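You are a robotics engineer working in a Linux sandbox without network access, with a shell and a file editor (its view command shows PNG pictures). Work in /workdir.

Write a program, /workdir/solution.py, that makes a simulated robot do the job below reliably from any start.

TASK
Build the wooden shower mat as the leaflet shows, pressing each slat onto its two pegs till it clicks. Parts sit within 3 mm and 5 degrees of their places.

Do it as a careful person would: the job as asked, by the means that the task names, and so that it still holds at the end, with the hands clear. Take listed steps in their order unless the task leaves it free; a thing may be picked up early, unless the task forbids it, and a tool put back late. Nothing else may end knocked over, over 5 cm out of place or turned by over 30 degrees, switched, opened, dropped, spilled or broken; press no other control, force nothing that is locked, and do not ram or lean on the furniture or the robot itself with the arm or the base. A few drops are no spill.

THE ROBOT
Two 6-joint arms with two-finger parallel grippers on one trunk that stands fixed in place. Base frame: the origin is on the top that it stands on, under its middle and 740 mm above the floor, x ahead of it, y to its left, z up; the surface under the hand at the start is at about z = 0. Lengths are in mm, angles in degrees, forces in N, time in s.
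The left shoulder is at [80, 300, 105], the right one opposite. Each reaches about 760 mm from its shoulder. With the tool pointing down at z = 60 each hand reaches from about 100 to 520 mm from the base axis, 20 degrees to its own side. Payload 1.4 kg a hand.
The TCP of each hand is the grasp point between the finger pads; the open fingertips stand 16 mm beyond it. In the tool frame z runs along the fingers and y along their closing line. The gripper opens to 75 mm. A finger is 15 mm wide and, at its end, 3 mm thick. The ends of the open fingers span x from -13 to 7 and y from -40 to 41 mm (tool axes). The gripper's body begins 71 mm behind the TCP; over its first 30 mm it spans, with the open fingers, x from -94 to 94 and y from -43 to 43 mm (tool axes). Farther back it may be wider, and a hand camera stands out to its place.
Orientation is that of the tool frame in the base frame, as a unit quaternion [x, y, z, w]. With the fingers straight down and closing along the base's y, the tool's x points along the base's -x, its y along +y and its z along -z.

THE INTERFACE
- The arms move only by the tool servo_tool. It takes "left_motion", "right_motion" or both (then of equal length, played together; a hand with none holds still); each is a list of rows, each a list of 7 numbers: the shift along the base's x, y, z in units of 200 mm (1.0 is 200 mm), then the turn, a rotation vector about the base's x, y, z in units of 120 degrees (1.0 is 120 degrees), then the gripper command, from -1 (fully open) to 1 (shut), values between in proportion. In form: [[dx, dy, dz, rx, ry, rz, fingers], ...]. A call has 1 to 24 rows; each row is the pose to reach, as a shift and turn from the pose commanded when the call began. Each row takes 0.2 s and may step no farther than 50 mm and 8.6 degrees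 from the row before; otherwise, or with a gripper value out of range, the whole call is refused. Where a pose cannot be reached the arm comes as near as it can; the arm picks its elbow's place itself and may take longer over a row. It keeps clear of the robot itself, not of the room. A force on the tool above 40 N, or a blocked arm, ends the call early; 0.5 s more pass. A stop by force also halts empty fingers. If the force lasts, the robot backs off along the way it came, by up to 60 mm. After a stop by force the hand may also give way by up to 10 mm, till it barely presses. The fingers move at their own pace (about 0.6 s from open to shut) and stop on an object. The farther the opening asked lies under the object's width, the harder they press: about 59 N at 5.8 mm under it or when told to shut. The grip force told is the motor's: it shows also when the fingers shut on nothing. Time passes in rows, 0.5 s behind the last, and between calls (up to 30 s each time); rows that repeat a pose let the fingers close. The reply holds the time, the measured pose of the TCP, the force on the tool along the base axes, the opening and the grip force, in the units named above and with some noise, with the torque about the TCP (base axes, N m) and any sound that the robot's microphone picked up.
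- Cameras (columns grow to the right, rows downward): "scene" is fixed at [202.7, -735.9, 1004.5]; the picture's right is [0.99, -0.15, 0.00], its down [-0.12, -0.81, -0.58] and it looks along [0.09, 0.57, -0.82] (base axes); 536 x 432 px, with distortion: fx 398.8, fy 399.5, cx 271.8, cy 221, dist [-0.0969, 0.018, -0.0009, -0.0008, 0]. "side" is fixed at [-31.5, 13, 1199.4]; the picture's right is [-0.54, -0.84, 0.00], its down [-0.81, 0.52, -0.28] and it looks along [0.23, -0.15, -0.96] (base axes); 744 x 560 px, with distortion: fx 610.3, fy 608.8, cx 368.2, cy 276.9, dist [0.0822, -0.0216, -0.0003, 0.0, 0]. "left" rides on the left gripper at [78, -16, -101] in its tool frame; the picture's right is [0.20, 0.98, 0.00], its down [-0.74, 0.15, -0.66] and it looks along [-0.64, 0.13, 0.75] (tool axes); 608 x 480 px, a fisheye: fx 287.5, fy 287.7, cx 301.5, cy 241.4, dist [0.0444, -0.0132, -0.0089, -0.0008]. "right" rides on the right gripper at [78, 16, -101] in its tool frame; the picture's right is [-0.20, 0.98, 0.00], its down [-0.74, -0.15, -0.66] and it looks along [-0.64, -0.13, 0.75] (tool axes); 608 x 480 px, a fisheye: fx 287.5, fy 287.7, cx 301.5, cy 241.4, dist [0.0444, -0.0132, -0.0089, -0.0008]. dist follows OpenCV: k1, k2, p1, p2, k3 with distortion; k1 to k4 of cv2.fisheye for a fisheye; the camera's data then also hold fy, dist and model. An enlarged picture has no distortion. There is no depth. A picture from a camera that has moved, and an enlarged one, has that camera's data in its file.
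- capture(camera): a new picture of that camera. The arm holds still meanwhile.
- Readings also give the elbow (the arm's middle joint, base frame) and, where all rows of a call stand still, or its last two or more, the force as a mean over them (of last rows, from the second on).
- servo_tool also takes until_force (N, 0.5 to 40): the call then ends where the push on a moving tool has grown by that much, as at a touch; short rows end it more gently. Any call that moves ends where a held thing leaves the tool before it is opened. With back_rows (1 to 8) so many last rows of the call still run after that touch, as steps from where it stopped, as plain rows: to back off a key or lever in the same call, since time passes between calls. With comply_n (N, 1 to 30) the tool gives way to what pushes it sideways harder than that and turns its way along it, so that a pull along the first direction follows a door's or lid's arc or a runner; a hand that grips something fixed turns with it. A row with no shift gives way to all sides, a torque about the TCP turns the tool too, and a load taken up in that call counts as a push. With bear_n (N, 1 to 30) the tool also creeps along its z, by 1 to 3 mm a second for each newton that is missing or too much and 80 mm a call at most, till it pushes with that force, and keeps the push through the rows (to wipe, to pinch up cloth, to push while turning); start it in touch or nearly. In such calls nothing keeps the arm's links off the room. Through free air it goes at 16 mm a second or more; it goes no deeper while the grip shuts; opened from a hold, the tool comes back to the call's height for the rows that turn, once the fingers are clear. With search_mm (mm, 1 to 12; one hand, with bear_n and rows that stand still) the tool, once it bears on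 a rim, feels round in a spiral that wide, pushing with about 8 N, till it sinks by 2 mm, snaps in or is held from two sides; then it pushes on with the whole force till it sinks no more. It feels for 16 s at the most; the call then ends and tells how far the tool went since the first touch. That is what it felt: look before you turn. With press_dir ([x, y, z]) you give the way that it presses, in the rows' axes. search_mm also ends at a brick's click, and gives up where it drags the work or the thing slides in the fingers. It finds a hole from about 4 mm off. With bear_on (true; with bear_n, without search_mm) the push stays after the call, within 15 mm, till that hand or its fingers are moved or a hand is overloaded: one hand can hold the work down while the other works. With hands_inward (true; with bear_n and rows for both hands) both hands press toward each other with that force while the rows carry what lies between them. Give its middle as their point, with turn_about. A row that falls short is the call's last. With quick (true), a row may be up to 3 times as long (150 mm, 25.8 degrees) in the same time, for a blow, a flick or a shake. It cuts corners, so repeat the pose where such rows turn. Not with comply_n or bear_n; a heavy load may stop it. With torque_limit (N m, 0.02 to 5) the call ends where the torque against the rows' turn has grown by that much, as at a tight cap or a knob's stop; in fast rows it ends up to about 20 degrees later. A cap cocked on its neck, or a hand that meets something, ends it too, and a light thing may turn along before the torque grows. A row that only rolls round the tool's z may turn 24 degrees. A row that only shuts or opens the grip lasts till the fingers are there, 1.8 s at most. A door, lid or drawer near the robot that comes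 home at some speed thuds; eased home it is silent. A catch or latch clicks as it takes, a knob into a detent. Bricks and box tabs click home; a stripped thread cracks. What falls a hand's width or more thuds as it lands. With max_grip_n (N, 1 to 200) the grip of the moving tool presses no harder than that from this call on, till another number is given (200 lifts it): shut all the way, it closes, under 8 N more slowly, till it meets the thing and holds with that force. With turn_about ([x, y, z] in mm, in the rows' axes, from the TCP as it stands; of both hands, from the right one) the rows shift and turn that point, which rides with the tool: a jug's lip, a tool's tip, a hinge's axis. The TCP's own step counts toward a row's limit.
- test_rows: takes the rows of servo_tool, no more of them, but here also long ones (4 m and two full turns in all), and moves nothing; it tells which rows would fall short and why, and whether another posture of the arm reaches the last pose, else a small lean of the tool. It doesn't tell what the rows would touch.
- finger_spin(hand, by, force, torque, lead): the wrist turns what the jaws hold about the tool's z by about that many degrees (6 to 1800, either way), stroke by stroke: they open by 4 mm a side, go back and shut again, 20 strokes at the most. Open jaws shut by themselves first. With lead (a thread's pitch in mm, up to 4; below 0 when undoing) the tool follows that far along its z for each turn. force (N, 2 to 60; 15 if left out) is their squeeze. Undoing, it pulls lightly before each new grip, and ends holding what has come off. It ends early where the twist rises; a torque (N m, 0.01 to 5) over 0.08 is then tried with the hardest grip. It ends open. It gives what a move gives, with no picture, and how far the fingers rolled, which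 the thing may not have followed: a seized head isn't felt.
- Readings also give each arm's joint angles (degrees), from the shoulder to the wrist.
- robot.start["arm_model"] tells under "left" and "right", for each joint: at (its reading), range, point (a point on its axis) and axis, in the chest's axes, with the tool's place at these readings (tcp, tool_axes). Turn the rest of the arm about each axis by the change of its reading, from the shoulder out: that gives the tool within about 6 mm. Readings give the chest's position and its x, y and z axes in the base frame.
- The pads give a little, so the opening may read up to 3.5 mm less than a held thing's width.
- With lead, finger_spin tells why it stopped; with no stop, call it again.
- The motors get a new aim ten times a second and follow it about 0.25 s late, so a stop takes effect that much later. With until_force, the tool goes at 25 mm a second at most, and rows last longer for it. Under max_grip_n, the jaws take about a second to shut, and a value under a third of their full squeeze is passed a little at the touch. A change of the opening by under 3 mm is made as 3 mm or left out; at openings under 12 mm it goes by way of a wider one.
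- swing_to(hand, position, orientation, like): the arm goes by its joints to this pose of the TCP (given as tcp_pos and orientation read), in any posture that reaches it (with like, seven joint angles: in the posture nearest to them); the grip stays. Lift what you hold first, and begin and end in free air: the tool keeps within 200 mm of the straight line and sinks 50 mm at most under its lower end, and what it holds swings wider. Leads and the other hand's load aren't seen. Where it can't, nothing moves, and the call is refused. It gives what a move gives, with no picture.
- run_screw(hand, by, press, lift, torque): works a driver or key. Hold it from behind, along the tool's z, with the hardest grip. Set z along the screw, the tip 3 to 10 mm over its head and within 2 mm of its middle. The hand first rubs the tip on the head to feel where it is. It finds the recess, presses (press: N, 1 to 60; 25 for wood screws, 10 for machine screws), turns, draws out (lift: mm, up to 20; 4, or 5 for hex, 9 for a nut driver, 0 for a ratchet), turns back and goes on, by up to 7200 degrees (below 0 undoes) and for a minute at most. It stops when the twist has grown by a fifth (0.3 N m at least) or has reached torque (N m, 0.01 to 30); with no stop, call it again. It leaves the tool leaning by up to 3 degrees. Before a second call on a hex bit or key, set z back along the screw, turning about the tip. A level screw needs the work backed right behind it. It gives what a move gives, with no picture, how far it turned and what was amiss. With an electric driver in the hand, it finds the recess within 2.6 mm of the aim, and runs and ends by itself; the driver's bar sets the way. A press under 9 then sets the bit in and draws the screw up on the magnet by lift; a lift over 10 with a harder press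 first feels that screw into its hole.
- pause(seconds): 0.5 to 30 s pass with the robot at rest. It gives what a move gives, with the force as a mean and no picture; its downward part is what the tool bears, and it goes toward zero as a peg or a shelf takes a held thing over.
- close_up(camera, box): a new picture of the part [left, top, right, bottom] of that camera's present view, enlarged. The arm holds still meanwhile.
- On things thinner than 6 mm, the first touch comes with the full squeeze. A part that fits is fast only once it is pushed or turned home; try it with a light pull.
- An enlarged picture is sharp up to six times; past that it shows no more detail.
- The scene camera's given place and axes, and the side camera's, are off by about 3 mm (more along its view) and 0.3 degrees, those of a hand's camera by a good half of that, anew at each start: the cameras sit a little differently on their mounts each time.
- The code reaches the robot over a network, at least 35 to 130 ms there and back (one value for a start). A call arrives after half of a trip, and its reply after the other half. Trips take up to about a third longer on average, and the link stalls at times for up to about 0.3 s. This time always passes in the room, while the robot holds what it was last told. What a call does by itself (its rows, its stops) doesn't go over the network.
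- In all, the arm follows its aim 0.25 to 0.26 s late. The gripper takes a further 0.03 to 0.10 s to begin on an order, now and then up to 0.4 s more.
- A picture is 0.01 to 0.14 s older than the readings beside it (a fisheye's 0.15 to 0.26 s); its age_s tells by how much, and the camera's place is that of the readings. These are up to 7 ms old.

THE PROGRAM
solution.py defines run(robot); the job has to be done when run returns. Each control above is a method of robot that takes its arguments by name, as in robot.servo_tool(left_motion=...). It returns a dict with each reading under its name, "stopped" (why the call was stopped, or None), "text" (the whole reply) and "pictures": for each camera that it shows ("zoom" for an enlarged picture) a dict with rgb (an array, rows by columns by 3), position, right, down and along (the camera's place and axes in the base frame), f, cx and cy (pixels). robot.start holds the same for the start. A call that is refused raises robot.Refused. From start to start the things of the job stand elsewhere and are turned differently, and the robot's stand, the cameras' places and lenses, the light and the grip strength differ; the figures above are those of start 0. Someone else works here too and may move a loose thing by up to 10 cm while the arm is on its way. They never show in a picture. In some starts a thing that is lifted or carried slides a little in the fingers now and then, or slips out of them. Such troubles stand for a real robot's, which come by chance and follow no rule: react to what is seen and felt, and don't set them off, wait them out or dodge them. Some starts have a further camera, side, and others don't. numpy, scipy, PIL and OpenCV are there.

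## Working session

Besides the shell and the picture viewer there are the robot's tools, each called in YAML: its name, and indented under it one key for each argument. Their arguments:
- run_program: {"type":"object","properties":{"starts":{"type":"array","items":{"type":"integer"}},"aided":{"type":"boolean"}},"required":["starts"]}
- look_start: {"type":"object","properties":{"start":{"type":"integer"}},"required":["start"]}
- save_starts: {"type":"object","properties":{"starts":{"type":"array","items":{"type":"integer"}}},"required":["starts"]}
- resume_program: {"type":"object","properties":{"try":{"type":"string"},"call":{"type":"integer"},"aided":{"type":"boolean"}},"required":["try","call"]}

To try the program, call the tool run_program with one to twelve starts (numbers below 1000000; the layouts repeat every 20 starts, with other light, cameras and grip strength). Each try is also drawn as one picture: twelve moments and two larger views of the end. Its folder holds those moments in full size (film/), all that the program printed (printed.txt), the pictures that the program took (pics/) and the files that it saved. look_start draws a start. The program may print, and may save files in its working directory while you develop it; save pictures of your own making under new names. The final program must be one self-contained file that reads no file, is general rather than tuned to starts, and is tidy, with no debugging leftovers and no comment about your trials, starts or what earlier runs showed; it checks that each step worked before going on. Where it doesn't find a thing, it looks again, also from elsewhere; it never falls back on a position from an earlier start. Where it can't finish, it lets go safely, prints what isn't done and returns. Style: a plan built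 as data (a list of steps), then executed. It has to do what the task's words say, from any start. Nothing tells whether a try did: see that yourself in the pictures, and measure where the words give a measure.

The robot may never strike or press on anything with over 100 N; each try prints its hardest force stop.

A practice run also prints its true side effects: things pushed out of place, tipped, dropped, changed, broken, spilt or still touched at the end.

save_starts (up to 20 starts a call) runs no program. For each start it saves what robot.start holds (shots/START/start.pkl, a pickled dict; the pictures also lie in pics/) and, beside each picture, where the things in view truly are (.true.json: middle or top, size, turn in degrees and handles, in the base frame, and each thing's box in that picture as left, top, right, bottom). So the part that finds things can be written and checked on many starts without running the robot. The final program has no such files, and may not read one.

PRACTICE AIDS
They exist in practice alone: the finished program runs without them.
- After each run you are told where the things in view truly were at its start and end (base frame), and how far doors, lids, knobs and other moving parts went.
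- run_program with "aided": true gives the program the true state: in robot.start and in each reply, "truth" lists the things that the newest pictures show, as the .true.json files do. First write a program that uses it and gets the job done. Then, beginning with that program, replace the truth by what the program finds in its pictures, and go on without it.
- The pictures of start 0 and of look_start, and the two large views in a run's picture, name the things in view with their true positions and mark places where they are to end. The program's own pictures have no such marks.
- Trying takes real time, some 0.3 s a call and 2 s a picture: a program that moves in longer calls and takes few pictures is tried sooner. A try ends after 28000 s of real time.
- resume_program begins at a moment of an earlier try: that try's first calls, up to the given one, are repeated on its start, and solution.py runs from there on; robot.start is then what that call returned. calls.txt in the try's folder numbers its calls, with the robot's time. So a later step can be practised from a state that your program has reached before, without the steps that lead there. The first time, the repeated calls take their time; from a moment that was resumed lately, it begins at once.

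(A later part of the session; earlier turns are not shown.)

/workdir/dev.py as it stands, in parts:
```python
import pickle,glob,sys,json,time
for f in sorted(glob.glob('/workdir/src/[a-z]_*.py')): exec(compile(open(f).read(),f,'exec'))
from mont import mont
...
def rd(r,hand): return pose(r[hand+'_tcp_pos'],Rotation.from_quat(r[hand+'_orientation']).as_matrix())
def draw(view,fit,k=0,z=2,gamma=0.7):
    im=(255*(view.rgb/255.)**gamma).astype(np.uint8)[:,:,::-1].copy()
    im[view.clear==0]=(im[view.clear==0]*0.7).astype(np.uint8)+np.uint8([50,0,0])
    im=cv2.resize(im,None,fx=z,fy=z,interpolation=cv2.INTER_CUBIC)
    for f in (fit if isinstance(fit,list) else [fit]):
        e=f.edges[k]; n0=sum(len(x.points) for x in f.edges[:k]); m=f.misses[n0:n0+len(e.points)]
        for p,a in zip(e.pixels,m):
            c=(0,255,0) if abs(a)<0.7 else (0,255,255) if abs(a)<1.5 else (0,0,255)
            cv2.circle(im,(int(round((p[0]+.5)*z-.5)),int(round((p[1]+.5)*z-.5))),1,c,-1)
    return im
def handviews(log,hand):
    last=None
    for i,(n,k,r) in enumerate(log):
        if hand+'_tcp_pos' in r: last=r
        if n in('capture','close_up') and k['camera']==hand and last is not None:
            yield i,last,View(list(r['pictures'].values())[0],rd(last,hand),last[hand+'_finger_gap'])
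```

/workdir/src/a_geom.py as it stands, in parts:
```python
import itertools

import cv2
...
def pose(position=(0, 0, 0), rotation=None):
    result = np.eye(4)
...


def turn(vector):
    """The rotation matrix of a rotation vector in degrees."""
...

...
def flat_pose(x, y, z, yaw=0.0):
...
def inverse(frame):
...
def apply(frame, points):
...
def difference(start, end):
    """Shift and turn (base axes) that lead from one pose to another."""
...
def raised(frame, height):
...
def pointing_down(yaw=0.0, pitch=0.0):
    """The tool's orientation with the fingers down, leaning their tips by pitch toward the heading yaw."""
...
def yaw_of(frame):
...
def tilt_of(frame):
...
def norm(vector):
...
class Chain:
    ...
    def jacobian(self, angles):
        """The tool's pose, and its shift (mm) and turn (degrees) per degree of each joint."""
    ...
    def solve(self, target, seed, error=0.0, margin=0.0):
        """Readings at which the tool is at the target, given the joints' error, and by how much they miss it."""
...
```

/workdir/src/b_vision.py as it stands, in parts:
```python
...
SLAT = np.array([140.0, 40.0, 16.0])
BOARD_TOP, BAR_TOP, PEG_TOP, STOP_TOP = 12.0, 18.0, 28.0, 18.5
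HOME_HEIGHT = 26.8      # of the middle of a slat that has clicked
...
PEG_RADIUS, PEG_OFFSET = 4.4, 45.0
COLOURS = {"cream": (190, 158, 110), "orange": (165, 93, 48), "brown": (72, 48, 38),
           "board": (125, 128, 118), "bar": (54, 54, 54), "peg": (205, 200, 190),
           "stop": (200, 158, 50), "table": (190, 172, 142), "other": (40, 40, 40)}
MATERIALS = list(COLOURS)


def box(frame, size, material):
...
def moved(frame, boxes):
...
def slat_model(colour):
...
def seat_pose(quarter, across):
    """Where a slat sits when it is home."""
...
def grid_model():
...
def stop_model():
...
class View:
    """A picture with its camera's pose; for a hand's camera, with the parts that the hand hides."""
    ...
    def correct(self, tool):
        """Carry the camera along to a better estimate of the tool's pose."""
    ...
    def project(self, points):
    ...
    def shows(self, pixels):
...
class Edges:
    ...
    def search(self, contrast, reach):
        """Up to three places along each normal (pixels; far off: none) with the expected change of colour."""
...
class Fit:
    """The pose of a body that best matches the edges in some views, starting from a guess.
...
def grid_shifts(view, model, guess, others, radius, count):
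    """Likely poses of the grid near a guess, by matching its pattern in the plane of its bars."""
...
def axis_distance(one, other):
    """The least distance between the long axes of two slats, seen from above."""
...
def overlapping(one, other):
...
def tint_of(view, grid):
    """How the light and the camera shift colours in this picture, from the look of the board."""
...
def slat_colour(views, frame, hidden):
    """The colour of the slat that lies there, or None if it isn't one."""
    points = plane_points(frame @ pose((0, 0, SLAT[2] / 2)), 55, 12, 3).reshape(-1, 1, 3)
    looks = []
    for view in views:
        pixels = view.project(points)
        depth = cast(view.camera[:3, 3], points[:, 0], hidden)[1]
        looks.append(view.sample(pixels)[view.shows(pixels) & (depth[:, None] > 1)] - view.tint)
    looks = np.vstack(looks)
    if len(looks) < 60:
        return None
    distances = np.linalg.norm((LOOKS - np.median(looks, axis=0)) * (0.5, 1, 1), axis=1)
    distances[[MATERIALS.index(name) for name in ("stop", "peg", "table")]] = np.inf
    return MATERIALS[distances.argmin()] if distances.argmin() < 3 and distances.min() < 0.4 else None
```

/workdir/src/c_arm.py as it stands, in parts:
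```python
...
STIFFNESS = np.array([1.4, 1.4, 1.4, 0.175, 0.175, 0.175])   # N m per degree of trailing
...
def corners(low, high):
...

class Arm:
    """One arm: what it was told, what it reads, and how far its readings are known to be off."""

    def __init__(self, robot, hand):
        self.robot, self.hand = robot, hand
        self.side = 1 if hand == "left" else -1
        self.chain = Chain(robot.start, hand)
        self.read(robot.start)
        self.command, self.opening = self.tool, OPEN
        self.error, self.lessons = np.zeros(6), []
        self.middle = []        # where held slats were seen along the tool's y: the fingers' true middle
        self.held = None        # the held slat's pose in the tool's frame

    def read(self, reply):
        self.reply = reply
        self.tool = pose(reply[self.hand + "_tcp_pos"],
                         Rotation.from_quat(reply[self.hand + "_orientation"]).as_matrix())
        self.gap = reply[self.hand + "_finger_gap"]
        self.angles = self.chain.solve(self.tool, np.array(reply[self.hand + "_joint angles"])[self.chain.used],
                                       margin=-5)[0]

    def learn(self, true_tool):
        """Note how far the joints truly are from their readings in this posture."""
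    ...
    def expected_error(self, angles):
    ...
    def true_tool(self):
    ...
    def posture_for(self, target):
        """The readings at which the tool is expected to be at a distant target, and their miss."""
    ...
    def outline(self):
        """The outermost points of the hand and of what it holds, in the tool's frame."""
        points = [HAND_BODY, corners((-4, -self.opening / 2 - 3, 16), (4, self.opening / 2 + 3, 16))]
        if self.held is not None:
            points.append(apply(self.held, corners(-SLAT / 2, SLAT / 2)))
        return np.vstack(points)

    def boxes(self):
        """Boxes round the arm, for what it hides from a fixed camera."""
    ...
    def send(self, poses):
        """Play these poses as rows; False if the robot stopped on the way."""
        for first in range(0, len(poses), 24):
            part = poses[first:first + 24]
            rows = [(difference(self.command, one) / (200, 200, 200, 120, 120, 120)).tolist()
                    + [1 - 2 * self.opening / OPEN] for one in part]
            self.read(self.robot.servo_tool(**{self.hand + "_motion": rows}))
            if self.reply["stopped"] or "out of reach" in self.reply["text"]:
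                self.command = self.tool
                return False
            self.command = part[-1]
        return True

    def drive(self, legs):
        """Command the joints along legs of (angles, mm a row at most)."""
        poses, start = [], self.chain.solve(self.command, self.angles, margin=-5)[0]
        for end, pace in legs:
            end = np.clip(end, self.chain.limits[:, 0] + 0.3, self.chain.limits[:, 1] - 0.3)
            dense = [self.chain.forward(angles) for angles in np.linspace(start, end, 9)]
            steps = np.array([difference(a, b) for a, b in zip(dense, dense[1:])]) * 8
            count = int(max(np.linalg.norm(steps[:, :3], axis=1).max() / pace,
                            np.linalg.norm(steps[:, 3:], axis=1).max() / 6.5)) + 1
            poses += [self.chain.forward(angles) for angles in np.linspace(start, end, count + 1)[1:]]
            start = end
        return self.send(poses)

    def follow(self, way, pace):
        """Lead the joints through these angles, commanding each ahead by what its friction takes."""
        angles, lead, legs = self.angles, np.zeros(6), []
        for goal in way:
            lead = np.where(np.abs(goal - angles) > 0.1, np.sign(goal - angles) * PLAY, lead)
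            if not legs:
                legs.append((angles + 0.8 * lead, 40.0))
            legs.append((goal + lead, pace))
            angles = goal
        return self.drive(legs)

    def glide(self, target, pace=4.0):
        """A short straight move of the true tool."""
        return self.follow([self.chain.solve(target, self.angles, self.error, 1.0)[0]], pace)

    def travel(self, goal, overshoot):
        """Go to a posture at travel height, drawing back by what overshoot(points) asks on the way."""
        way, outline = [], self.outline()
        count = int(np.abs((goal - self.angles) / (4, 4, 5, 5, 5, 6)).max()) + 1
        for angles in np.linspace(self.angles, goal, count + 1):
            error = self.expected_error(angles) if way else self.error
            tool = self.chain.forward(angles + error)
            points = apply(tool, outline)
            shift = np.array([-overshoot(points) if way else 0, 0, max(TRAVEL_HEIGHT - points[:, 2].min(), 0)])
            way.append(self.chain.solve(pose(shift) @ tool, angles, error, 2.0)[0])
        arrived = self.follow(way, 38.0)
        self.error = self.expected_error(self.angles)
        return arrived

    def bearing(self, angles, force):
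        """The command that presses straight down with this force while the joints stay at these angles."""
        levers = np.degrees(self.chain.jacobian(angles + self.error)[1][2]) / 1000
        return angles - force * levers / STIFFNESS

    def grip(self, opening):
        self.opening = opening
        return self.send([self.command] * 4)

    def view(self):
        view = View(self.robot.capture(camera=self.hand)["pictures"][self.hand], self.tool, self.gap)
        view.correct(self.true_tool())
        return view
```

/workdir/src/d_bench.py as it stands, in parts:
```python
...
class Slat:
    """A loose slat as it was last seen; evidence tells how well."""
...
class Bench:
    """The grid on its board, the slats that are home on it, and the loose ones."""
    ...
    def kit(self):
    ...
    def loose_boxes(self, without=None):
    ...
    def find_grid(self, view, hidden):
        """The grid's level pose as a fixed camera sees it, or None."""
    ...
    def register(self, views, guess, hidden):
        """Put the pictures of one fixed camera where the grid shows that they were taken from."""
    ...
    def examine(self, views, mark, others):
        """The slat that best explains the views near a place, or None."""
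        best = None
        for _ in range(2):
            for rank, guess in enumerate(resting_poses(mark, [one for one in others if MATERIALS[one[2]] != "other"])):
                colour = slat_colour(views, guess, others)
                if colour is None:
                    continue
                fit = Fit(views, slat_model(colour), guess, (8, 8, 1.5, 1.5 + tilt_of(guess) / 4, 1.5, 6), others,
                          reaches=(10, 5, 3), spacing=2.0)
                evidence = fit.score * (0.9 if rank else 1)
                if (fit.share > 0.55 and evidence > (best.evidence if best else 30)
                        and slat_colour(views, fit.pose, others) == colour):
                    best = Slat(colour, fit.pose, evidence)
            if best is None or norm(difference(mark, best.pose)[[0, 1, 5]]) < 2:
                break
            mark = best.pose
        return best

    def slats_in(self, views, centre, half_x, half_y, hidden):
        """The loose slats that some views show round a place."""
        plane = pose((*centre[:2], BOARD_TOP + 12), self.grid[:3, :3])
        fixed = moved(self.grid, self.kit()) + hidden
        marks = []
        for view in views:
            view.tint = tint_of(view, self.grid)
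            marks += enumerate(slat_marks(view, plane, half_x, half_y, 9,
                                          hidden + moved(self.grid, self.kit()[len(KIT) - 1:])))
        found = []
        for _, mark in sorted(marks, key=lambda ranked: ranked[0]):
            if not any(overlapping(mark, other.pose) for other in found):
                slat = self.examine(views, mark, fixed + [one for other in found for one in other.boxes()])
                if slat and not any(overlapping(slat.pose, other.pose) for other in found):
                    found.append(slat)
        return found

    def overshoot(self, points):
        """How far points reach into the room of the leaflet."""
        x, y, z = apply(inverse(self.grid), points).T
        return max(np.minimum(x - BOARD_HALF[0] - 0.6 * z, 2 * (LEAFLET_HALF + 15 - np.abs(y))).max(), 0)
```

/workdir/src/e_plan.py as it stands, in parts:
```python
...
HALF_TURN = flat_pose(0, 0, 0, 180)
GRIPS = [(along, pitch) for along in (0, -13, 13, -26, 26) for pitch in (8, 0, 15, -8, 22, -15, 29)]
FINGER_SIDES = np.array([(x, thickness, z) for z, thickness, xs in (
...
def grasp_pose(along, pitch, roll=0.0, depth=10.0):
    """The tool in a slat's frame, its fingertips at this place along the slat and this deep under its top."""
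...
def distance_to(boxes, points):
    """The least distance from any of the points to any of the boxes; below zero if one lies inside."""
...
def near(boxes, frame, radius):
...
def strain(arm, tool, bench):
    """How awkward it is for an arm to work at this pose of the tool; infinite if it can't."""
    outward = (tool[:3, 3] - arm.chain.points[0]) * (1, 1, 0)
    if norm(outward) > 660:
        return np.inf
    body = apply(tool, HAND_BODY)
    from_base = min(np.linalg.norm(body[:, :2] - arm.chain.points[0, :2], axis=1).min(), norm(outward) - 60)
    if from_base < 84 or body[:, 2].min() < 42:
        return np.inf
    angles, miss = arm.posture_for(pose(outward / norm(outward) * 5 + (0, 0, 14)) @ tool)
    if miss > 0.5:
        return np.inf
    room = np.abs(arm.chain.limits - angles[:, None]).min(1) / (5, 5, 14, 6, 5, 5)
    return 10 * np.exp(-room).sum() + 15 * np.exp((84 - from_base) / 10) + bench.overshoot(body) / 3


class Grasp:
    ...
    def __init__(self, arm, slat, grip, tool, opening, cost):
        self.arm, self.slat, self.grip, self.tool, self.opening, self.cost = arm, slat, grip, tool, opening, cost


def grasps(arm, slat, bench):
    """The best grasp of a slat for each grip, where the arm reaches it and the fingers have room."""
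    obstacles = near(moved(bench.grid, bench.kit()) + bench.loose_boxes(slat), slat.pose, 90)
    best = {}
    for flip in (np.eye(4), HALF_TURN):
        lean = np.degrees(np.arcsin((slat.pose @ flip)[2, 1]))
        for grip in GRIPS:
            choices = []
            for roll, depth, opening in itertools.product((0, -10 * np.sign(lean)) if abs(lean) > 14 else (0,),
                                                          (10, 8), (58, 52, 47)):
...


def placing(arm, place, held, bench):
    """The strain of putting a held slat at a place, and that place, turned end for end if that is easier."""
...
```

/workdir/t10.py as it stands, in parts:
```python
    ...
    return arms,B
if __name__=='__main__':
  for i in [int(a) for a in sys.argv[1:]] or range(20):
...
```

```bash
cd /workdir && cp -r src old/src2 && python - <<'E'
def sub(f,a,b):
    s=open(f).read(); assert s.count(a)==1,(f,a,s.count(a)); open(f,'w').write(s.replace(a,b))
sub('src/a_geom.py','import itertools\n','import collections\nimport functools\nimport itertools\n')
# planner
sub('src/e_plan.py','(0, -13, 13, -26, 26) for pitch in (8, 0, 15, -8, 22, -15, 29)]','(0, -13, 13, -26, 26) for pitch in (8, 0, 15, -8, 22, -15, 29, -23)]')
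sub('src/e_plan.py','norm(outward) - 60)\n    if from_base < 84','norm(outward) - 66)\n    if from_base < 76')
sub('src/e_plan.py','15 * np.exp((84 - from_base) / 10)','15 * np.exp((80 - from_base) / 10)')
sub('src/e_plan.py','''        self.arm, self.slat, self.grip, self.tool, self.opening, self.cost = arm, slat, grip, tool, opening, cost
''','''        self.arm, self.slat, self.grip, self.tool, self.opening, self.cost = arm, slat, grip, tool, opening, cost

    def target(self, height):
        """The tool's pose this high above the grasp, with the fingers' true middle over the slat's."""
        return raised(self.slat.pose @ self.tool @ pose((0, -np.median(self.arm.middle or [0]), 0)), height)
''')
sub('src/e_plan.py','''    obstacles = near(''','''    if norm(slat.pose[:2, 3] - arm.chain.points[0, :2]) > 680:
        return []
    obstacles = near(''')
# arm
sub('src/c_arm.py','''class Arm:
''','''class Setback(Exception):
    """Something did not work out; the step can be tried again."""


class Arm:
''')
sub('src/c_arm.py','''        self.held = None        # the held slat's pose in the tool's frame
''','''        self.held = None        # the held slat, with its pose in the tool's frame
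        self.parked = False
''')
sub('src/c_arm.py','apply(self.held, corners','apply(self.held.pose, corners')
sub('src/c_arm.py','''        self.read(robot.start)
''','''        self.heard = ""
        self.read(robot.start)
''')
sub('src/c_arm.py','''        self.reply = reply
''','''        self.heard += str(reply.get("heard", ""))
        self.force = norm(reply[self.hand + "_ft_force"])
''')
sub('src/c_arm.py','''        """Play these poses as rows; False if the robot stopped on the way."""
''','''        """Play these poses as rows."""
''')
sub('src/c_arm.py','''            self.read(self.robot.servo_tool(**{self.hand + "_motion": rows}))
            if self.reply["stopped"] or "out of reach" in self.reply["text"]:
                self.command = self.tool
                return False
            self.command = part[-1]
        return True
''','''            reply = self.robot.servo_tool(**{self.hand + "_motion": rows})
            self.read(reply)
            trace('  send', self.hand, len(part), 'cmd-q', self.chain.solve(part[-1], self.angles, margin=-5)[0] - self.angles, 'F', reply[self.hand + '_ft_force'], 'gap', self.gap, reply['stopped'] or '', extra(reply))  #DBG
            if reply["stopped"] or any(words in reply["text"] for words in ("out of reach", "short")):
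                self.command = self.tool
                raise Setback(reply["stopped"] or "the arm fell short")
            self.command = part[-1]
            if self.held and not self.holding():
                raise Setback("the slat slipped out")

    def holding(self):
        return abs(self.gap - SLAT[1]) < 4.5
''')
sub('src/c_arm.py','        return self.send(poses)\n','        self.send(poses + poses[-1:])\n')
sub('src/c_arm.py','''    def follow(self, way, pace):
        """Lead the joints through these angles, commanding each ahead by what its friction takes."""''','''    def follow(self, way, pace):
        """Lead the joints through these angles, commanding each ahead by what its friction takes."""''')
sub('src/c_arm.py','        return self.drive(legs)\n','        self.drive(legs)\n')
sub('src/c_arm.py','        return self.follow([self','        self.follow([self')
sub('src/c_arm.py','''        arrived = self.follow(way, 38.0)
        self.error = self.expected_error(self.angles)
        return arrived
''','''        self.parked = False
        try:
            self.follow(way, 38.0)
        finally:
            self.error = self.expected_error(self.angles)
''')
sub('src/c_arm.py','''    def bearing(self, angles, force):
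        """The command that presses straight down with this force while the joints stay at these angles."""
        levers = np.degrees(self.chain.jacobian(angles + self.error)[1][2]) / 1000
        return angles - force * levers / STIFFNESS
''','''    def commanded(self):
        return self.chain.solve(self.command, self.angles, margin=-5)[0]

    def bear(self, angles, force):
        """Command the joints so far beyond these angles that the tool presses straight down with this force."""
        levers = np.degrees(self.chain.jacobian(angles + self.error)[1][2]) / 1000
        self.drive([(angles - force * levers / STIFFNESS, 6.0)])
''')
sub('src/c_arm.py','poses, start = [], self.chain.solve(self.command, self.angles, margin=-5)[0]','poses, start = [], self.commanded()')
sub('src/c_arm.py','        return self.send([self.command] * 4)','        self.send([self.command] * 4)')
sub('src/c_arm.py','''        view = View(self.robot.capture(camera=self.hand)["pictures"][self.hand], self.tool, self.gap)
''','''        reply = self.robot.capture(camera=self.hand)
        self.heard += str(reply.get("heard", ""))
        view = View(reply["pictures"][self.hand], self.tool, self.gap)
''')
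# vision: tell "hidden" from "not a slat"
sub('src/b_vision.py','''    """The colour of the slat that lies there, or None if it isn't one."""''','''    """The material that the top of a slat lying there looks like, or None if too little of it shows."""''')
sub('src/b_vision.py','''    return MATERIALS[distances.argmin()] if distances.argmin() < 3 and distances.min() < 0.4 else None''','''    return MATERIALS[distances.argmin()] if distances.min() < 0.4 else "other"''')
sub('src/b_vision.py','MATERIALS = list(COLOURS)\n','MATERIALS = list(COLOURS)\nWOODS = MATERIALS[:3]\n')
sub('src/d_bench.py','if colour is None:','if colour not in WOODS:')
sub('src/d_bench.py','''    def slats_in(self, views, centre, half_x, half_y, hidden):
        """The loose slats that some views show round a place."""
        plane = pose((*centre[:2], BOARD_TOP + 12), self.grid[:3, :3])
''','''    def slats_in(self, views, plane, half_x, half_y, hidden):
        """The loose slats that some views show near a plane, round its origin."""
''')
sub('src/d_bench.py','''    def overshoot(self, points):
        """How far points reach into the room of the leaflet."""
''','''    def search(self, views, centre, half_x, half_y, hidden=(), heights=(24,)):
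        """Bring the list of loose slats up to date with what some views show round a place."""
        for height in heights:
            plane = pose((*centre[:2], height), self.grid[:3, :3])
            for slat in self.slats_in(views, plane, half_x, half_y, list(hidden)):
                rivals = [other for other in self.loose if overlapping(slat.pose, other.pose)]
                if all(slat.evidence > min(other.evidence, 60) for other in rivals):
                    self.loose = [other for other in self.loose if other not in rivals] + [slat]
        for slat in list(self.loose):
            if np.all(np.abs(apply(inverse(plane), slat.pose[:3, 3])[:2]) < (half_x, half_y)):
                in_front = moved(self.grid, self.kit()) + self.loose_boxes(slat) + list(hidden)
                if slat_colour(views, slat.pose, in_front) not in (None, slat.colour):
                    trace('  gone', slat.colour, slat.pose[:3, 3])  #DBG
                    self.loose.remove(slat)
        trace('  loose', ' | '.join(f'{s.colour[0]} {s.pose[0, 3]:.0f},{s.pose[1, 3]:.0f},{s.pose[2, 3]:.0f} y{yaw_of(s.pose) % 180:.0f} t{tilt_of(s.pose):.0f} e{s.evidence:.0f}' for s in sorted(self.loose, key=lambda s: (s.colour, s.pose[1, 3]))))  #DBG

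    def overshoot(self, points):
        """How far points reach into the room of the leaflet."""
        if self.grid is None:
            return 0.0
''')
E
cat > src/f_work.py <<'E'


# ---------------------------------------------------------------- the work

Step = collections.namedtuple("Step", "colour quarter across")
HOVER = 48.0
CLOSE_UPS = {"middle": ((110, -280, 20), (560, 280, 20)), "left": ((130, 50, 20), (600, 620, 20)),
             "right": ((130, -620, 20), (600, -50, 20))}
OUTLOOKS = [(240, 230, 130, -5), (230, 430, 130, 15), (380, 400, 110, 15), (380, 200, 110, -15), (230, 60, 130, -45)]


class Job:
    """Both arms at the bench, and the things they do there."""

    def __init__(self, robot):
        self.robot, self.bench = robot, Bench()
        self.arms = [Arm(robot, "left"), Arm(robot, "right")]
        self.cameras = {name: View(picture) for name, picture in robot.start["pictures"].items()
                        if name in ("scene", "side")}
        self.seat_strain = functools.cache(
            lambda arm, step, grip: placing(arm, self.place(step), inverse(grasp_pose(*grip)), self.bench)[0])

    def place(self, step):
        return self.bench.grid @ seat_pose(step.quarter, step.across)

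    # ------------------------------------------------------------ getting about

    def park(self, arm):
        if not arm.parked:
            rest = pose((110, arm.side * 520, 140), pointing_down(arm.side * 75))
            arm.travel(arm.posture_for(rest)[0], self.bench.overshoot)
            arm.parked = True

    def go(self, arm, tool):
        for other in self.arms:
            if other is not arm:
                self.park(other)
        arm.travel(arm.posture_for(tool)[0], self.bench.overshoot)

    # ------------------------------------------------------------ looking

    def close_up(self, camera, low, high):
        whole = self.cameras[camera]
        pixels = whole.project(corners(low, high))
        frame = np.clip(np.r_[pixels.min(0), pixels.max(0)].round(), 0, np.tile(whole.rgb.shape[1::-1], 2))
        return View(self.robot.close_up(camera=camera, box=frame.astype(int).tolist())["pictures"]["zoom"])

    def survey(self):
        """Find the grid and the loose slats with the fixed cameras."""
        bench, hidden = self.bench, [one for arm in self.arms for one in arm.boxes()]
        sightings = []
        for camera in self.cameras:
            views = {part: self.close_up(camera, *span) for part, span in CLOSE_UPS.items()}
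            grid = bench.find_grid(views["middle"], hidden)
            trace('grid by', camera, None if grid is None else (grid[:3, 3], yaw_of(grid)))  #DBG
            if grid is not None:
                sightings.append((views, grid, views["middle"].camera[2, 2] ** 6))
        if not sightings:
            raise Setback("the grid was not seen")
        if bench.grid is None:
            bench.grid = flat_pose(*np.average([(*grid[:3, 3], yaw_of(grid)) for _, grid, _ in sightings], axis=0,
                                               weights=[weight for _, _, weight in sightings]))
        for views, grid, _ in sightings:
            bench.register(list(views.values()), grid, hidden)
        for part, centre, half_x, half_y, heights in (("left", (0, 330, 0), 230, 190, (24,)),
                                                      ("right", (0, -330, 0), 230, 190, (24,)),
                                                      ("middle", (-30, 0, 0), 200, 150, (24, 42))):
            bench.search([views[part] for views, _, _ in sightings], apply(bench.grid, centre), half_x, half_y,
                         hidden, heights)

    def look(self, arm, doubt=4.0, unsure=()):
        """A picture from a hand, and whether the things that it shows told where the hand truly is.

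        doubt: how far off the hand may be (mm). unsure: boxes that may hide things, but tell nothing.
        """
        bench, view = self.bench, arm.view()
        model = bench.kit() + moved(inverse(bench.grid), bench.loose_boxes() + list(unsure))
        carried = [box(view.tool @ arm.held.pose, SLAT + (8, 3, 3), "other")] if arm.held else []

        def fit(guess, doubt):
            reaches = [reach for reach in (24, 16, 10, 6, 3) if reach < 3 * doubt]
            return Fit([view], model, guess, (doubt,) * 3 + (doubt / 3,) * 3, carried, reaches, pivot=view.tool[:3, 3])

        best = fit(bench.grid, doubt)
        if best.share < 0.7 and doubt < 10:
            best = max(best, fit(bench.grid, 10), key=lambda one: one.score)
        if best.share < 0.7 and norm(view.tool[:2, 3] - bench.grid[:2, 3]) < 220:
            fits = [fit(guess, 10) for guess in grid_shifts(view, model, bench.grid, carried, 50, 4)]
            best = max(best, *fits, key=lambda one: one.score)
        placed = best.share > 0.55 and best.count > 80
        trace('  look', arm.hand, PICTURE(), best.count, round(best.share, 2), difference(view.tool, bench.grid @ inverse(best.pose) @ view.tool), 'spread', best.spread, '' if placed else 'NOT PLACED'); show(view, best)  #DBG
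        if placed:
            view.correct(bench.grid @ inverse(best.pose) @ view.tool)
        view.tint = tint_of(view, bench.grid)
        return view, placed

    def sight(self, arm, doubt=4.0, unsure=()):
        """Look from a hand that touches nothing, and learn from it how far its readings are off."""
        view, placed = self.look(arm, doubt, unsure)
        if placed:
            arm.learn(view.tool)
        return view, placed

    def acquaint(self, arm):
        """Learn an arm's errors over the grid, whose pattern tells them best."""
        for x, y in ((-50, 100), (-80, 60), (-30, 140)):
            self.go(arm, self.bench.grid @ pose((x, arm.side * y, 115), pointing_down(-arm.side * 35, 5)))
            if self.sight(arm, 12)[1]:
                return
        raise Setback(f"the {arm.hand} hand's camera did not find the grid")

    def look_round(self, arm):
        """Search the hand's surroundings for loose slats."""
        view, _ = self.sight(arm, 10)
        centre = apply(view.tool, (-30, 0, 0))
        over_grid = np.abs(apply(inverse(self.bench.grid), centre)[:2]).max() < 230
        self.bench.search([view], centre, 180, 180, heights=(24, 42) if over_grid else (24,))

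    def lacking(self, steps):
        wanted = collections.Counter(step.colour for step in steps)
        return wanted - collections.Counter(slat.colour for slat in self.bench.loose)

    def seek(self, steps):
        """Look from more and more places until there is a loose slat for each of these steps."""
        for arm in self.arms:
            if self.lacking(steps) and not arm.parked:
                self.park(arm)
                self.survey()
        for x, y, z, yaw in OUTLOOKS:
            for arm in self.arms:
                if self.lacking(steps):
                    self.go(arm, pose((x, arm.side * y, z), pointing_down(arm.side * yaw)))
                    self.look_round(arm)

    # ------------------------------------------------------------ choosing

    def cost(self, grasp, step, failures):
        """Of taking a slat this way to a seat; a grip that doesn't suit the seat can be changed on the way."""
        strain = self.seat_strain(grasp.arm, step, grasp.grip)
        if strain == np.inf:
            strain = 60 + min(self.seat_strain(grasp.arm, step, grip) for grip in GRIPS)
        return grasp.cost + strain + 8 * failures[grasp.arm, grasp.grip]

    def choose(self, steps, failures):
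        """The grasp for the first of these steps that leaves good ones for the rest; a slat on the grid first."""
        slats = [slat for slat in self.bench.loose if slat.colour == steps[0].colour]
        costs, best = np.full((len(steps), len(slats)), 1e3), {}
        for (column, slat), arm in itertools.product(enumerate(slats), self.arms):
            in_the_way = np.abs(apply(inverse(self.bench.grid), slat.pose[:3, 3])[:2]).max() < 165
            for grasp, (row, step) in itertools.product(grasps(arm, slat, self.bench), enumerate(steps)):
                cost = self.cost(grasp, step, failures) - 200 * (in_the_way and row == 0) - (row == 0)
                cost += 200 / slat.evidence
                if cost < costs[row, column]:
                    costs[row, column], best[row, column] = cost, grasp
        for row, column in zip(*linear_sum_assignment(costs)):
            if row == 0 and (row, column) in best:
                return best[row, column]
        raise Setback(f"no {steps[0].colour} slat is within reach")

    # ------------------------------------------------------------ taking a slat

    def find_again(self, grasp, step, failures):
        """Look down on the chosen slat, and choose the grasp anew for how it is seen to lie."""
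        arm, before = grasp.arm, grasp.slat
        self.look_round(arm)
        if before in self.bench.loose:
            self.bench.loose.remove(before)
        choices = [choice for slat in self.bench.loose
                   if slat.colour == step.colour and axis_distance(slat.pose, before.pose) < 20
                   for choice in grasps(arm, slat, self.bench)]
        if not choices:
            raise Setback("the slat is not where it was seen")
        return min(choices, key=lambda choice: self.cost(choice, step, failures)
                   + norm(difference(arm.true_tool(), choice.target(HOVER))) / 30)

    def track(self, arm, slat):
        """Measure hand and slat in one picture."""
        view, _ = self.sight(arm)
        others = moved(self.bench.grid, self.bench.kit()) + self.bench.loose_boxes(slat)
        fit = Fit([view], slat_model(slat.colour), slat.pose, (4, 4, 2, 2, 2, 3), others, (10, 5, 3), spacing=2.0)
        trace('  track', fit.count, round(fit.share, 2), difference(slat.pose, fit.pose), 'spread', fit.spread); show(view, fit, 's')  #DBG
        if fit.share < 0.55 or fit.count < 40:
            raise Setback("the slat was lost from sight")
        slat.pose = fit.pose

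    def fetch(self, grasp, step, failures):
        """Steer the fingers round a slat by the hand's camera, grip it and lift it."""
        arm = grasp.arm
        self.go(arm, grasp.target(HOVER))
        grasp = self.find_again(grasp, step, failures)
        failures[arm, grasp.grip] += 1
        trace('grasp', arm.hand, grasp.grip, grasp.opening, round(grasp.cost, 1), grasp.slat.pose[:3, 3], 'middle', np.round(arm.middle, 1))  #DBG
        arm.grip(grasp.opening)
        if norm(difference(arm.true_tool(), grasp.target(HOVER))) > 30:
            self.go(arm, grasp.target(HOVER))
            self.track(arm, grasp.slat)
        sideways = min((grasp.opening - SLAT[1]) / 5 + 0.5, 3.0)
        for height, limits in ((20, (5, sideways, 5, 4, 4, 2)), (0, (5, 3, 2.2, 4, 4, 3))):
            for _ in range(5):
                arm.glide(grasp.target(height))
                self.track(arm, grasp.slat)
                miss = difference(*(inverse(grasp.slat.pose) @ tool for tool in (grasp.target(height), arm.true_tool())))
                trace('at', height, miss)  #DBG
                if np.all(np.abs(miss) < limits):
                    break
            else:
                raise Setback("the fingers did not get round the slat")
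        tool = arm.true_tool()
        arm.grip(0)
        self.bench.loose.remove(grasp.slat)
        if not arm.holding():
            raise Setback("the fingers did not close on the slat")
        arm.held = Slat(step.colour, squared(inverse(tool) @ grasp.slat.pose, np.median(arm.middle or [0])), 100)
        arm.glide(raised(tool, 25), 6.0)

    # ------------------------------------------------------------ putting it in place

    def measure(self, arm, view):
        """Find how the held slat sits in the fingers, where it may have slid; give its pose."""
        held, others = arm.held, moved(self.bench.grid, self.bench.kit()) + self.bench.loose_boxes()

        def fit(guess, doubt, reaches):
            return Fit([view], slat_model(held.colour), view.tool @ guess, doubt, others, reaches, spacing=2.0)

        best = fit(held.pose, (3, 1.5, 2, 1, 3, 1), (8, 4, 3))
        if best.share < 0.8:
            slides = [pose((x, 0, z), turn((0, pitch, 0))) @ held.pose
                      for x, z, pitch in [(0, 0, 0), (8, 0, 0), (-8, 0, 0), (0, 5, 0), (0, 0, 10), (0, 0, -10)]]
            best = max(best, *(fit(guess, (8, 2, 5, 1, 8, 1), (16, 8, 4, 3)) for guess in slides),
                       key=lambda one: one.score)
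        trace('  held', best.count, round(best.share, 2), difference(held.pose, inverse(view.tool) @ best.pose), 'spread', best.spread); show(view, best, 'h')  #DBG
        if best.share < 0.55 or best.count < 40:
            raise Setback("the held slat was not made out")
        held.pose = inverse(view.tool) @ best.pose
        return best.pose

    def steer(self, arm, goal, limits, tries):
        """Bring the held slat to a pose by the hand's camera; tell whether it came within these limits."""
        for _ in range(tries):
            arm.glide(goal @ inverse(arm.held.pose), 3.5)
            view, placed = self.sight(arm)
            miss = difference(goal, self.measure(arm, view))
            trace('steer', round(goal[2, 3] - HOME_HEIGHT), miss)  #DBG
            if placed and np.all(np.abs([norm(miss[:2]), miss[2], norm(miss[3:5]), miss[5]]) < limits):
                return True
        return False

    def carry(self, arm, place):
        """Carry the held slat over a place; give that place, turned the way the slat is to go in."""
        for _ in range(2):
            strain, end = placing(arm, place, arm.held.pose, self.bench)
            if strain == np.inf:
                raise Setback("the slat needs another grip")
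            above = raised(end @ inverse(arm.held.pose), HOVER)
            if norm(difference(arm.true_tool(), above)) < 40:
                break
            self.go(arm, above)
            self.measure(arm, self.sight(arm, 10)[0])
        return end

    def height_on_pegs(self, arm, place):
        """How far the higher of the held slat's two holes is above home."""
        tool = arm.tool
        view, _ = self.look(arm)
        seen = inverse(place) @ self.measure(arm, view)
        trace('on pegs', difference(np.eye(4), seen), arm.heard)  #DBG
        return seen[2, 3] + PEG_OFFSET * abs(seen[2, 0])

    def thread(self, arm, place):
        """Set the held slat's holes on the pegs with a light push; give the joints' angles for home."""
        for _ in range(4):
            self.steer(arm, raised(place, 24), (4, 5, 3, 2), 3)
            self.steer(arm, raised(place, 14), (1.3, 3, 1.5, 0.7), 5)
            arm.heard = ""
            home = arm.chain.solve(place @ inverse(arm.held.pose), arm.angles, arm.error, 1.0)[0]
            arm.follow([home], 3.0)
            led = arm.commanded()
            for force in (4, 9):
                arm.bear(led, force)
                if "snap" in arm.heard or self.height_on_pegs(arm, place) < 5:
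                    return home
            arm.drive([(home, 10.0)])
        raise Setback("the slat did not go onto its pegs")

    def press(self, arm, home):
        """Press harder and harder until the slat clicks, then ease off."""
        for force in (12, 16, 20, 24, 27, 30, 33, 35, 37):
            if "snap" in arm.heard or arm.force > 34:
                break
            arm.bear(home, force)
        trace('pressed', force, arm.heard)  #DBG
        arm.drive([(home, 12.0)])
        return "snap" in arm.heard

    def let_go(self, arm, place):
        """Open the fingers a little and lift them straight off a slat that lies at this place."""
        tool, arm.held = place @ inverse(arm.held.pose), None
        arm.grip(SLAT[1] + 6)
        arm.glide(raised(tool, 15), 5.0)
        arm.glide(raised(tool, HOVER), 12.0)

    def inspect(self, arm, colour, place):
        """The slat that the hand sees at the place where it was let go, or None."""
        view, _ = self.sight(arm, unsure=[box(place, SLAT + 4, "other")])
        others = moved(self.bench.grid, self.bench.kit()) + self.bench.loose_boxes()
        fit = Fit([view], slat_model(colour), place, (3, 3, 3, 2, 2, 2), others, (8, 4, 3), spacing=2.0)
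        trace('inspect', fit.count, round(fit.share, 2), difference(place, fit.pose)); show(view, fit, 'i')  #DBG
        return Slat(colour, fit.pose, fit.score) if fit.share > 0.55 and fit.count > 40 else None

    def seat(self, arm, step):
        """Carry the held slat to its seat, press it home and check that it sits there."""
        place = self.carry(arm, self.place(step))
        clicked = self.press(arm, self.thread(arm, place))
        arm.middle.append(finger_middle(arm.held.pose))
        self.let_go(arm, place)
        slat = self.inspect(arm, step.colour, place)
        miss = difference(place, slat.pose) if slat else np.full(6, np.inf)
        if not clicked or norm(miss[:3]) > 4 or norm(miss[3:]) > 4:
            self.bench.loose += [slat] if slat else []
            raise Setback("the slat does not sit right" if clicked else "the slat did not click")
        self.bench.seated.append((seat_pose(step.quarter, step.across), step.colour))

    def free_place(self, arm):
        """A clear place on the board where the arm can lay down what it holds and take it up again."""
        choices = []
        for x, y, yaw in itertools.product((-80, -40, 0, 40, 80), (205, 250, 300, 350), range(0, 180, 30)):
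            place = self.bench.grid @ flat_pose(x, arm.side * y, BOARD_TOP + SLAT[2] / 2, yaw)
            rim = apply(place, list(itertools.product(np.linspace(-70, 70, 8), (-20, 0, 20), (-3,))))
            room = distance_to(moved(self.bench.grid, stop_model() + grid_model()) + self.bench.loose_boxes(), rim)
            if room > 8:
                choices.append((20 * np.exp(-room / 10) + norm(place[:2, 3] - arm.tool[:2, 3]) / 100, place))
        choices = [(cost + placing(arm, place, arm.held.pose, self.bench)[0], place)
                   for cost, place in sorted(choices, key=lambda choice: choice[0])[:30]]
        if not choices:
            raise Setback("the board has no free place")
        return min(choices, key=lambda choice: choice[0])[1]

    def set_down(self, arm):
        colour = arm.held.colour
        place = self.carry(arm, self.free_place(arm))
        self.steer(arm, raised(place, 15), (5, 4, 4, 4), 2)
        arm.glide(raised(place, -1) @ inverse(arm.held.pose))
        self.let_go(arm, place)
        self.bench.loose.append(self.inspect(arm, colour, place) or Slat(colour, place, 30))

    # ------------------------------------------------------------ a whole step

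    def recover(self):
        """After a setback, bring the hands back to empty and clear, and see where things now lie."""
        for arm in self.arms:
            if not arm.parked:
                if arm.held and arm.holding():
                    self.set_down(arm)
                    continue
                arm.held = None
                arm.grip(max(arm.gap + 6, 50) if arm.opening == 0 else arm.opening)
                arm.glide(raised(arm.true_tool(), max(85 - arm.true_tool()[2, 3], 0)), 8.0)
                if arm.lessons:
                    self.look_round(arm)

    def get_ready(self):
        for arm in self.arms:
            self.park(arm)
        self.survey()
        for arm in self.arms:
            self.acquaint(arm)

    def fit_slat(self, steps, failures):
        """Do the first of these steps, which are all that are left of one colour."""
        if not all(arm.lessons for arm in self.arms):
            self.get_ready()
        if self.lacking(steps):
            self.seek(steps)
        grasp = self.choose(steps, failures)
        self.fetch(grasp, steps[0], failures)
        self.seat(grasp.arm, steps[0])

    def attempt(self, steps):
        """Try the first of these steps until it is done or the tries are used up; tell whether it is done."""
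        failures = collections.Counter()
        for number in range(8):
            try:
                if number:
                    self.recover()
                self.fit_slat(steps, failures)
                return True
            except (Setback, self.robot.Refused) as setback:
                trace('SETBACK', setback)  #DBG
                print(f"{describe(steps[0])}: {setback}")
        return False

    def finish(self):
        """Lay down anything that is held, and take the hands away."""
        for action, arm in itertools.product((self.set_down, self.park), self.arms):
            for _ in range(2):
                try:
                    if action == self.park or (arm.held and arm.holding()):
                        action(arm)
                except (Setback, self.robot.Refused) as setback:
                    print(f"clearing the {arm.hand} hand: {setback}")


def describe(step):
    return f"{step.colour} slat, {('far left', 'near left', 'near right', 'far right')[step.quarter]}"


# The leaflet's steps: in each quarter of the grid, from its middle outward, a cream, an orange and a brown slat.
PLAN = [Step("cream", 0, 26), Step("cream", 1, 26), Step("cream", 2, 26), Step("cream", 3, 26),
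        Step("orange", 3, 76), Step("orange", 2, 76), Step("orange", 1, 76), Step("orange", 0, 76),
        Step("brown", 0, 126), Step("brown", 1, 126), Step("brown", 2, 126), Step("brown", 3, 126)]


def run(robot):
    job, left = Job(robot), list(PLAN)
    while left and job.attempt([step for step in left if step.colour == left[0].colour]):
        trace('DONE', left[0])  #DBG
        left.pop(0)
    job.finish()
    print("Not done: " + "; ".join(map(describe, left)) if left else "All twelve slats clicked home.")
E
cat >> src/e_plan.py <<'E'


def squared(held, middle):
    """A slat's pose in the tool's frame once the closing fingers have turned it square to themselves."""
    across = np.array([0, np.sign(held[1, 1]), 0])
    along = np.cross(across, held[:3, 2]) / norm(np.cross(across, held[:3, 2]))
    return pose((held[0, 3], middle, held[2, 3]), np.array([along, across, np.cross(along, across)]).T)


def finger_middle(held):
    """Where a held slat's axis passes the fingertips, along the tool's y."""
    return held[1, 3] - held[1, 0] * held[0, 3] / held[0, 0]
E
cat > src/dbg_head.py <<'E'


import pickle, time, os, traceback
np.set_printoptions(precision=1, suppress=True, linewidth=220)
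_T = {'n': 0, 'pic': 0, 'out': None, 'show': None, 't0': time.time()}
def PICTURE(): return 'c%d' % _T['n']
def trace(*a):
    if _T['out'] is None: _T['out'] = open('trace.txt', 'w')
    print('%4d' % _T['n'], *a, file=_T['out'], flush=True)
def show(view, fit, tag=''):
    if _T['show']: _T['show'](view, fit, tag)
def extra(reply):
    known = ('clock', 'left', 'right', 'chest')
    return [l for l in reply['text'].split('\n') if not l.startswith(known) or 'short' in l or 'reach' in l] or ''
E
cat > src/dbg_tail.py <<'E'


class Rec:
    def __init__(s, robot): s.robot = robot; s.log = [('start', {}, s.pack(robot.start))]; s.start = robot.start; s.Refused = robot.Refused
    def pack(s, r):
        r = dict(r); r['pictures'] = {c: dict(p, rgb=cv2.imencode('.png', p['rgb'], [cv2.IMWRITE_PNG_COMPRESSION, 1])[1]) for c, p in r['pictures'].items()}
        return r
    def __getattr__(s, n):
        def f(**k):
            _T['n'] += 1
            try: r = getattr(s.robot, n)(**k)
            except s.Refused as e:
                s.log.append((n, k, str(e))); raise
            s.log.append((n, k, s.pack(r))); return r
        return f
_run = run
def run(robot):
    robot = Rec(robot)
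    try: _run(robot)
    finally:
        trace('real', round(time.time() - _T['t0']), 'cpu', round(time.process_time()))
        pickle.dump(robot.log, open('log.pkl', 'wb'))
E
cat > build.sh <<'E'
#!/bin/bash
# build.sh        -> dev build with tracing;  build.sh final -> tidy build
cd /workdir
if [ "$1" = final ]; then cat src/[a-z]_*.py | grep -v '#DBG' > solution.py
else cat src/a_geom.py src/dbg_head.py src/[b-z]_*.py src/dbg_tail.py > solution.py; fi
python -m py_compile solution.py && wc -l solution.py
E
chmod +x build.sh; ./build.sh
cat > replay.py <<'E'
"""python replay.py RUN [first last]: run the present source on the logged replies; draws fits of calls first..last into v/r/"""
import sys,pickle,glob,os,shutil
for f in ['src/a_geom.py','src/dbg_head.py']+sorted(glob.glob('src/[b-z]_*.py')): exec(compile(open('/workdir/'+f).read(),f,'exec'))
src=open('/workdir/dev.py').read(); exec(src[src.index('def draw'):src.index('def handviews')])
def unpack(r):
    r=dict(r); r['pictures']={c:dict(p,rgb=cv2.imdecode(p['rgb'],1)) for c,p in r['pictures'].items()}; return r
class Refused(Exception): pass
class End(BaseException): pass
class Replay:
    Refused=Refused
    def __init__(s,run,last=10**9): s.log=pickle.load(open(f'/workdir/runs/{run}/log.pkl','rb')); s.start=unpack(s.log[0][2]); s.last=last
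    def __getattr__(s,n):
        def f(**k):
            _T['n']+=1
            if _T['n']>min(s.last,len(s.log)-1): raise End('end')
            m,_,r=s.log[_T['n']]
            if m!=n: raise End(f'diverged at {_T["n"]}: {n} / {m}')
            if isinstance(r,str): raise Refused(r)
            return unpack(r)
        return f
if __name__=='__main__':
    first,last=(int(a) for a in sys.argv[2:4]) if len(sys.argv)>2 else (10**9,10**9)
    shutil.rmtree('v/r',ignore_errors=True); os.makedirs('v/r')
    def sh(view,fit,tag):
        if _T['n']>=first: cv2.imwrite(f"v/r/{_T['n']}{tag}.png",draw(view,fit))
    _T['show']=sh; _T['out']=open('v/replay.txt','w')
    try: run(Replay(sys.argv[1],last))
    except End as e: print(e)
E
sed -i "s#^for f in sorted(glob.glob('/workdir/src/\[a-z\]_\*.py')): exec(compile(open(f).read(),f,'exec'))#for f in sorted(glob.glob('/workdir/src/[a-z]_*.py')): exec(compile(open(f).read(),f,'exec'))\ntrace=show=lambda *a:None#" dev.py
python -m pyflakes solution.py 2>/dev/null | head
```

```text
1379 solution.py
```

```bash
cd /workdir && ls -la src solution.py build.sh replay.py && ./build.sh && ls runs | tail -3
```

```text
-rwxr-xr-x 1 agent agent   317 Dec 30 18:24 build.sh
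-rw-r--r-- 1 agent agent  1491 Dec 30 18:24 replay.py
-rw-r--r-- 1 agent agent 68441 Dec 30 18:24 solution.py

src:
total 108
drwxr-xr-x  2 agent agent  4096 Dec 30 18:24 .
drwxr-xr-x 10 agent agent  4096 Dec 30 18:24 ..
-rw-r--r--  1 agent agent  5040 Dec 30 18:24 a_geom.py
-rw-r--r--  1 agent agent 22073 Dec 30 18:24 b_vision.py
-rw-r--r--  1 agent agent  8108 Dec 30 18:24 c_arm.py
-rw-r--r--  1 agent agent  5320 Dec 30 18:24 d_bench.py
-rw-r--r--  1 agent agent   599 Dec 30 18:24 dbg_head.py
-rw-r--r--  1 agent agent   849 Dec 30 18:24 dbg_tail.py
-rw-r--r--  1 agent agent  4902 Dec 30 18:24 e_plan.py
-rw-r--r--  1 agent agent  1101 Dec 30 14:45 exp4.py
-rw-r--r--  1 agent agent   810 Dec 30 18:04 exp5.py
-rw-r--r--  1 agent agent   318 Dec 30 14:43 exp_common.py
-rw-r--r--  1 agent agent 21550 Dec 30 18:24 f_work.py
1379 solution.py
009_start6
009_start9
010_start0
```

run_program:
  starts: [0]

```text
start 0: the program ran to its end; ended at 685 s after 504 calls; force stops 0; side effects: none; picture: runs/011_start0/film.png
truly, at the start (base frame, mm): cream slat middle [252.0, 167.0, 20.0], turned -14.0 degrees; cream slat middle [290.0, -336.0, 20.0], turned 0.0 degrees; cream slat middle [460.0, 378.0, 20.0], turned 31.0 degrees; cream slat middle [453.0, -260.0, 20.0], turned 0.0 degrees; orange slat middle [248.0, 352.0, 20.0], turned -131.0 degrees; orange slat middle [220.0, -240.0, 20.0], turned 171.0 degrees; orange slat middle [498.0, 277.0, 20.0], turned -178.0 degrees; orange slat middle [519.0, -506.0, 14.0], turned 30.0 degrees; brown slat middle [290.0, 246.0, 20.0], turned 0.0 degrees; brown slat middle [213.0, -481.0, 18.0], turned 173.0 degrees; brown slat middle [453.0, 170.0, 20.0], turned 0.0 degrees; brown slat middle [429.0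, -370.0, 20.0], turned -105.0 degrees; drainage grid middle [370.0, -45.0, 20.0], turned -90.0 degrees; shower mat kit board middle [370.0, -45.0, 10.0], turned -90.0 degrees; leaflet middle [642.0, -65.0, 133.0], turned -90.0 degrees
truly, at the end (base frame, mm): cream slat middle [344.0, 31.0, 27.0], turned -90.0 degrees; cream slat middle [395.0, -121.0, 27.0], turned 90.0 degrees; cream slat middle [294.0, -71.0, 27.0], turned 0.0 degrees; cream slat middle [446.0, -19.0, 27.0], turned 0.0 degrees; orange slat middle [294.0, 31.0, 27.0], turned 90.0 degrees; orange slat middle [293.0, -121.0, 27.0], turned -180.0 degrees; orange slat middle [445.0, 305.0, 20.0], turned 149.0 degrees; orange slat middle [445.0, -121.0, 27.0], turned 90.0 degrees; brown slat middle [290.0, 246.0, 20.0], turned 0.0 degrees; brown slat middle [213.0, -483.0, 17.0], turned 175.0 degrees; brown slat middle [453.0, 170.0, 20.0], turned 0.0 degrees; brown slat middle [429.0, -370.0, 20.0], turned -105.0 degrees; tape strip middle [439.0, 810.0, 97.0], its own corners [[417.0, 797.0, 124.0], [438.0, 785.0, 124.0], [460.0, 822.0, 69.0], [439.0, 834.0, 69.0]], 73% lying open
orange slat, far left: stopped in row 6 (left hand): the held thing left the tool; the commanded pose is now the measured one
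orange slat, far left: the fingers did not get round the slat
orange slat, far left: the fingers did not get round the slat
orange slat, far left: the fingers did not get round the slat
orange slat, far left: the slat did not go onto its pegs
orange slat, far left: the fingers did not get round the slat
orange slat, far left: the fingers did not get round the slat
orange slat, far left: the fingers did not get round the slat
Not done: orange slat, far left; brown slat, far left; brown slat, near left; brown slat, near right; brown slat, far right
```

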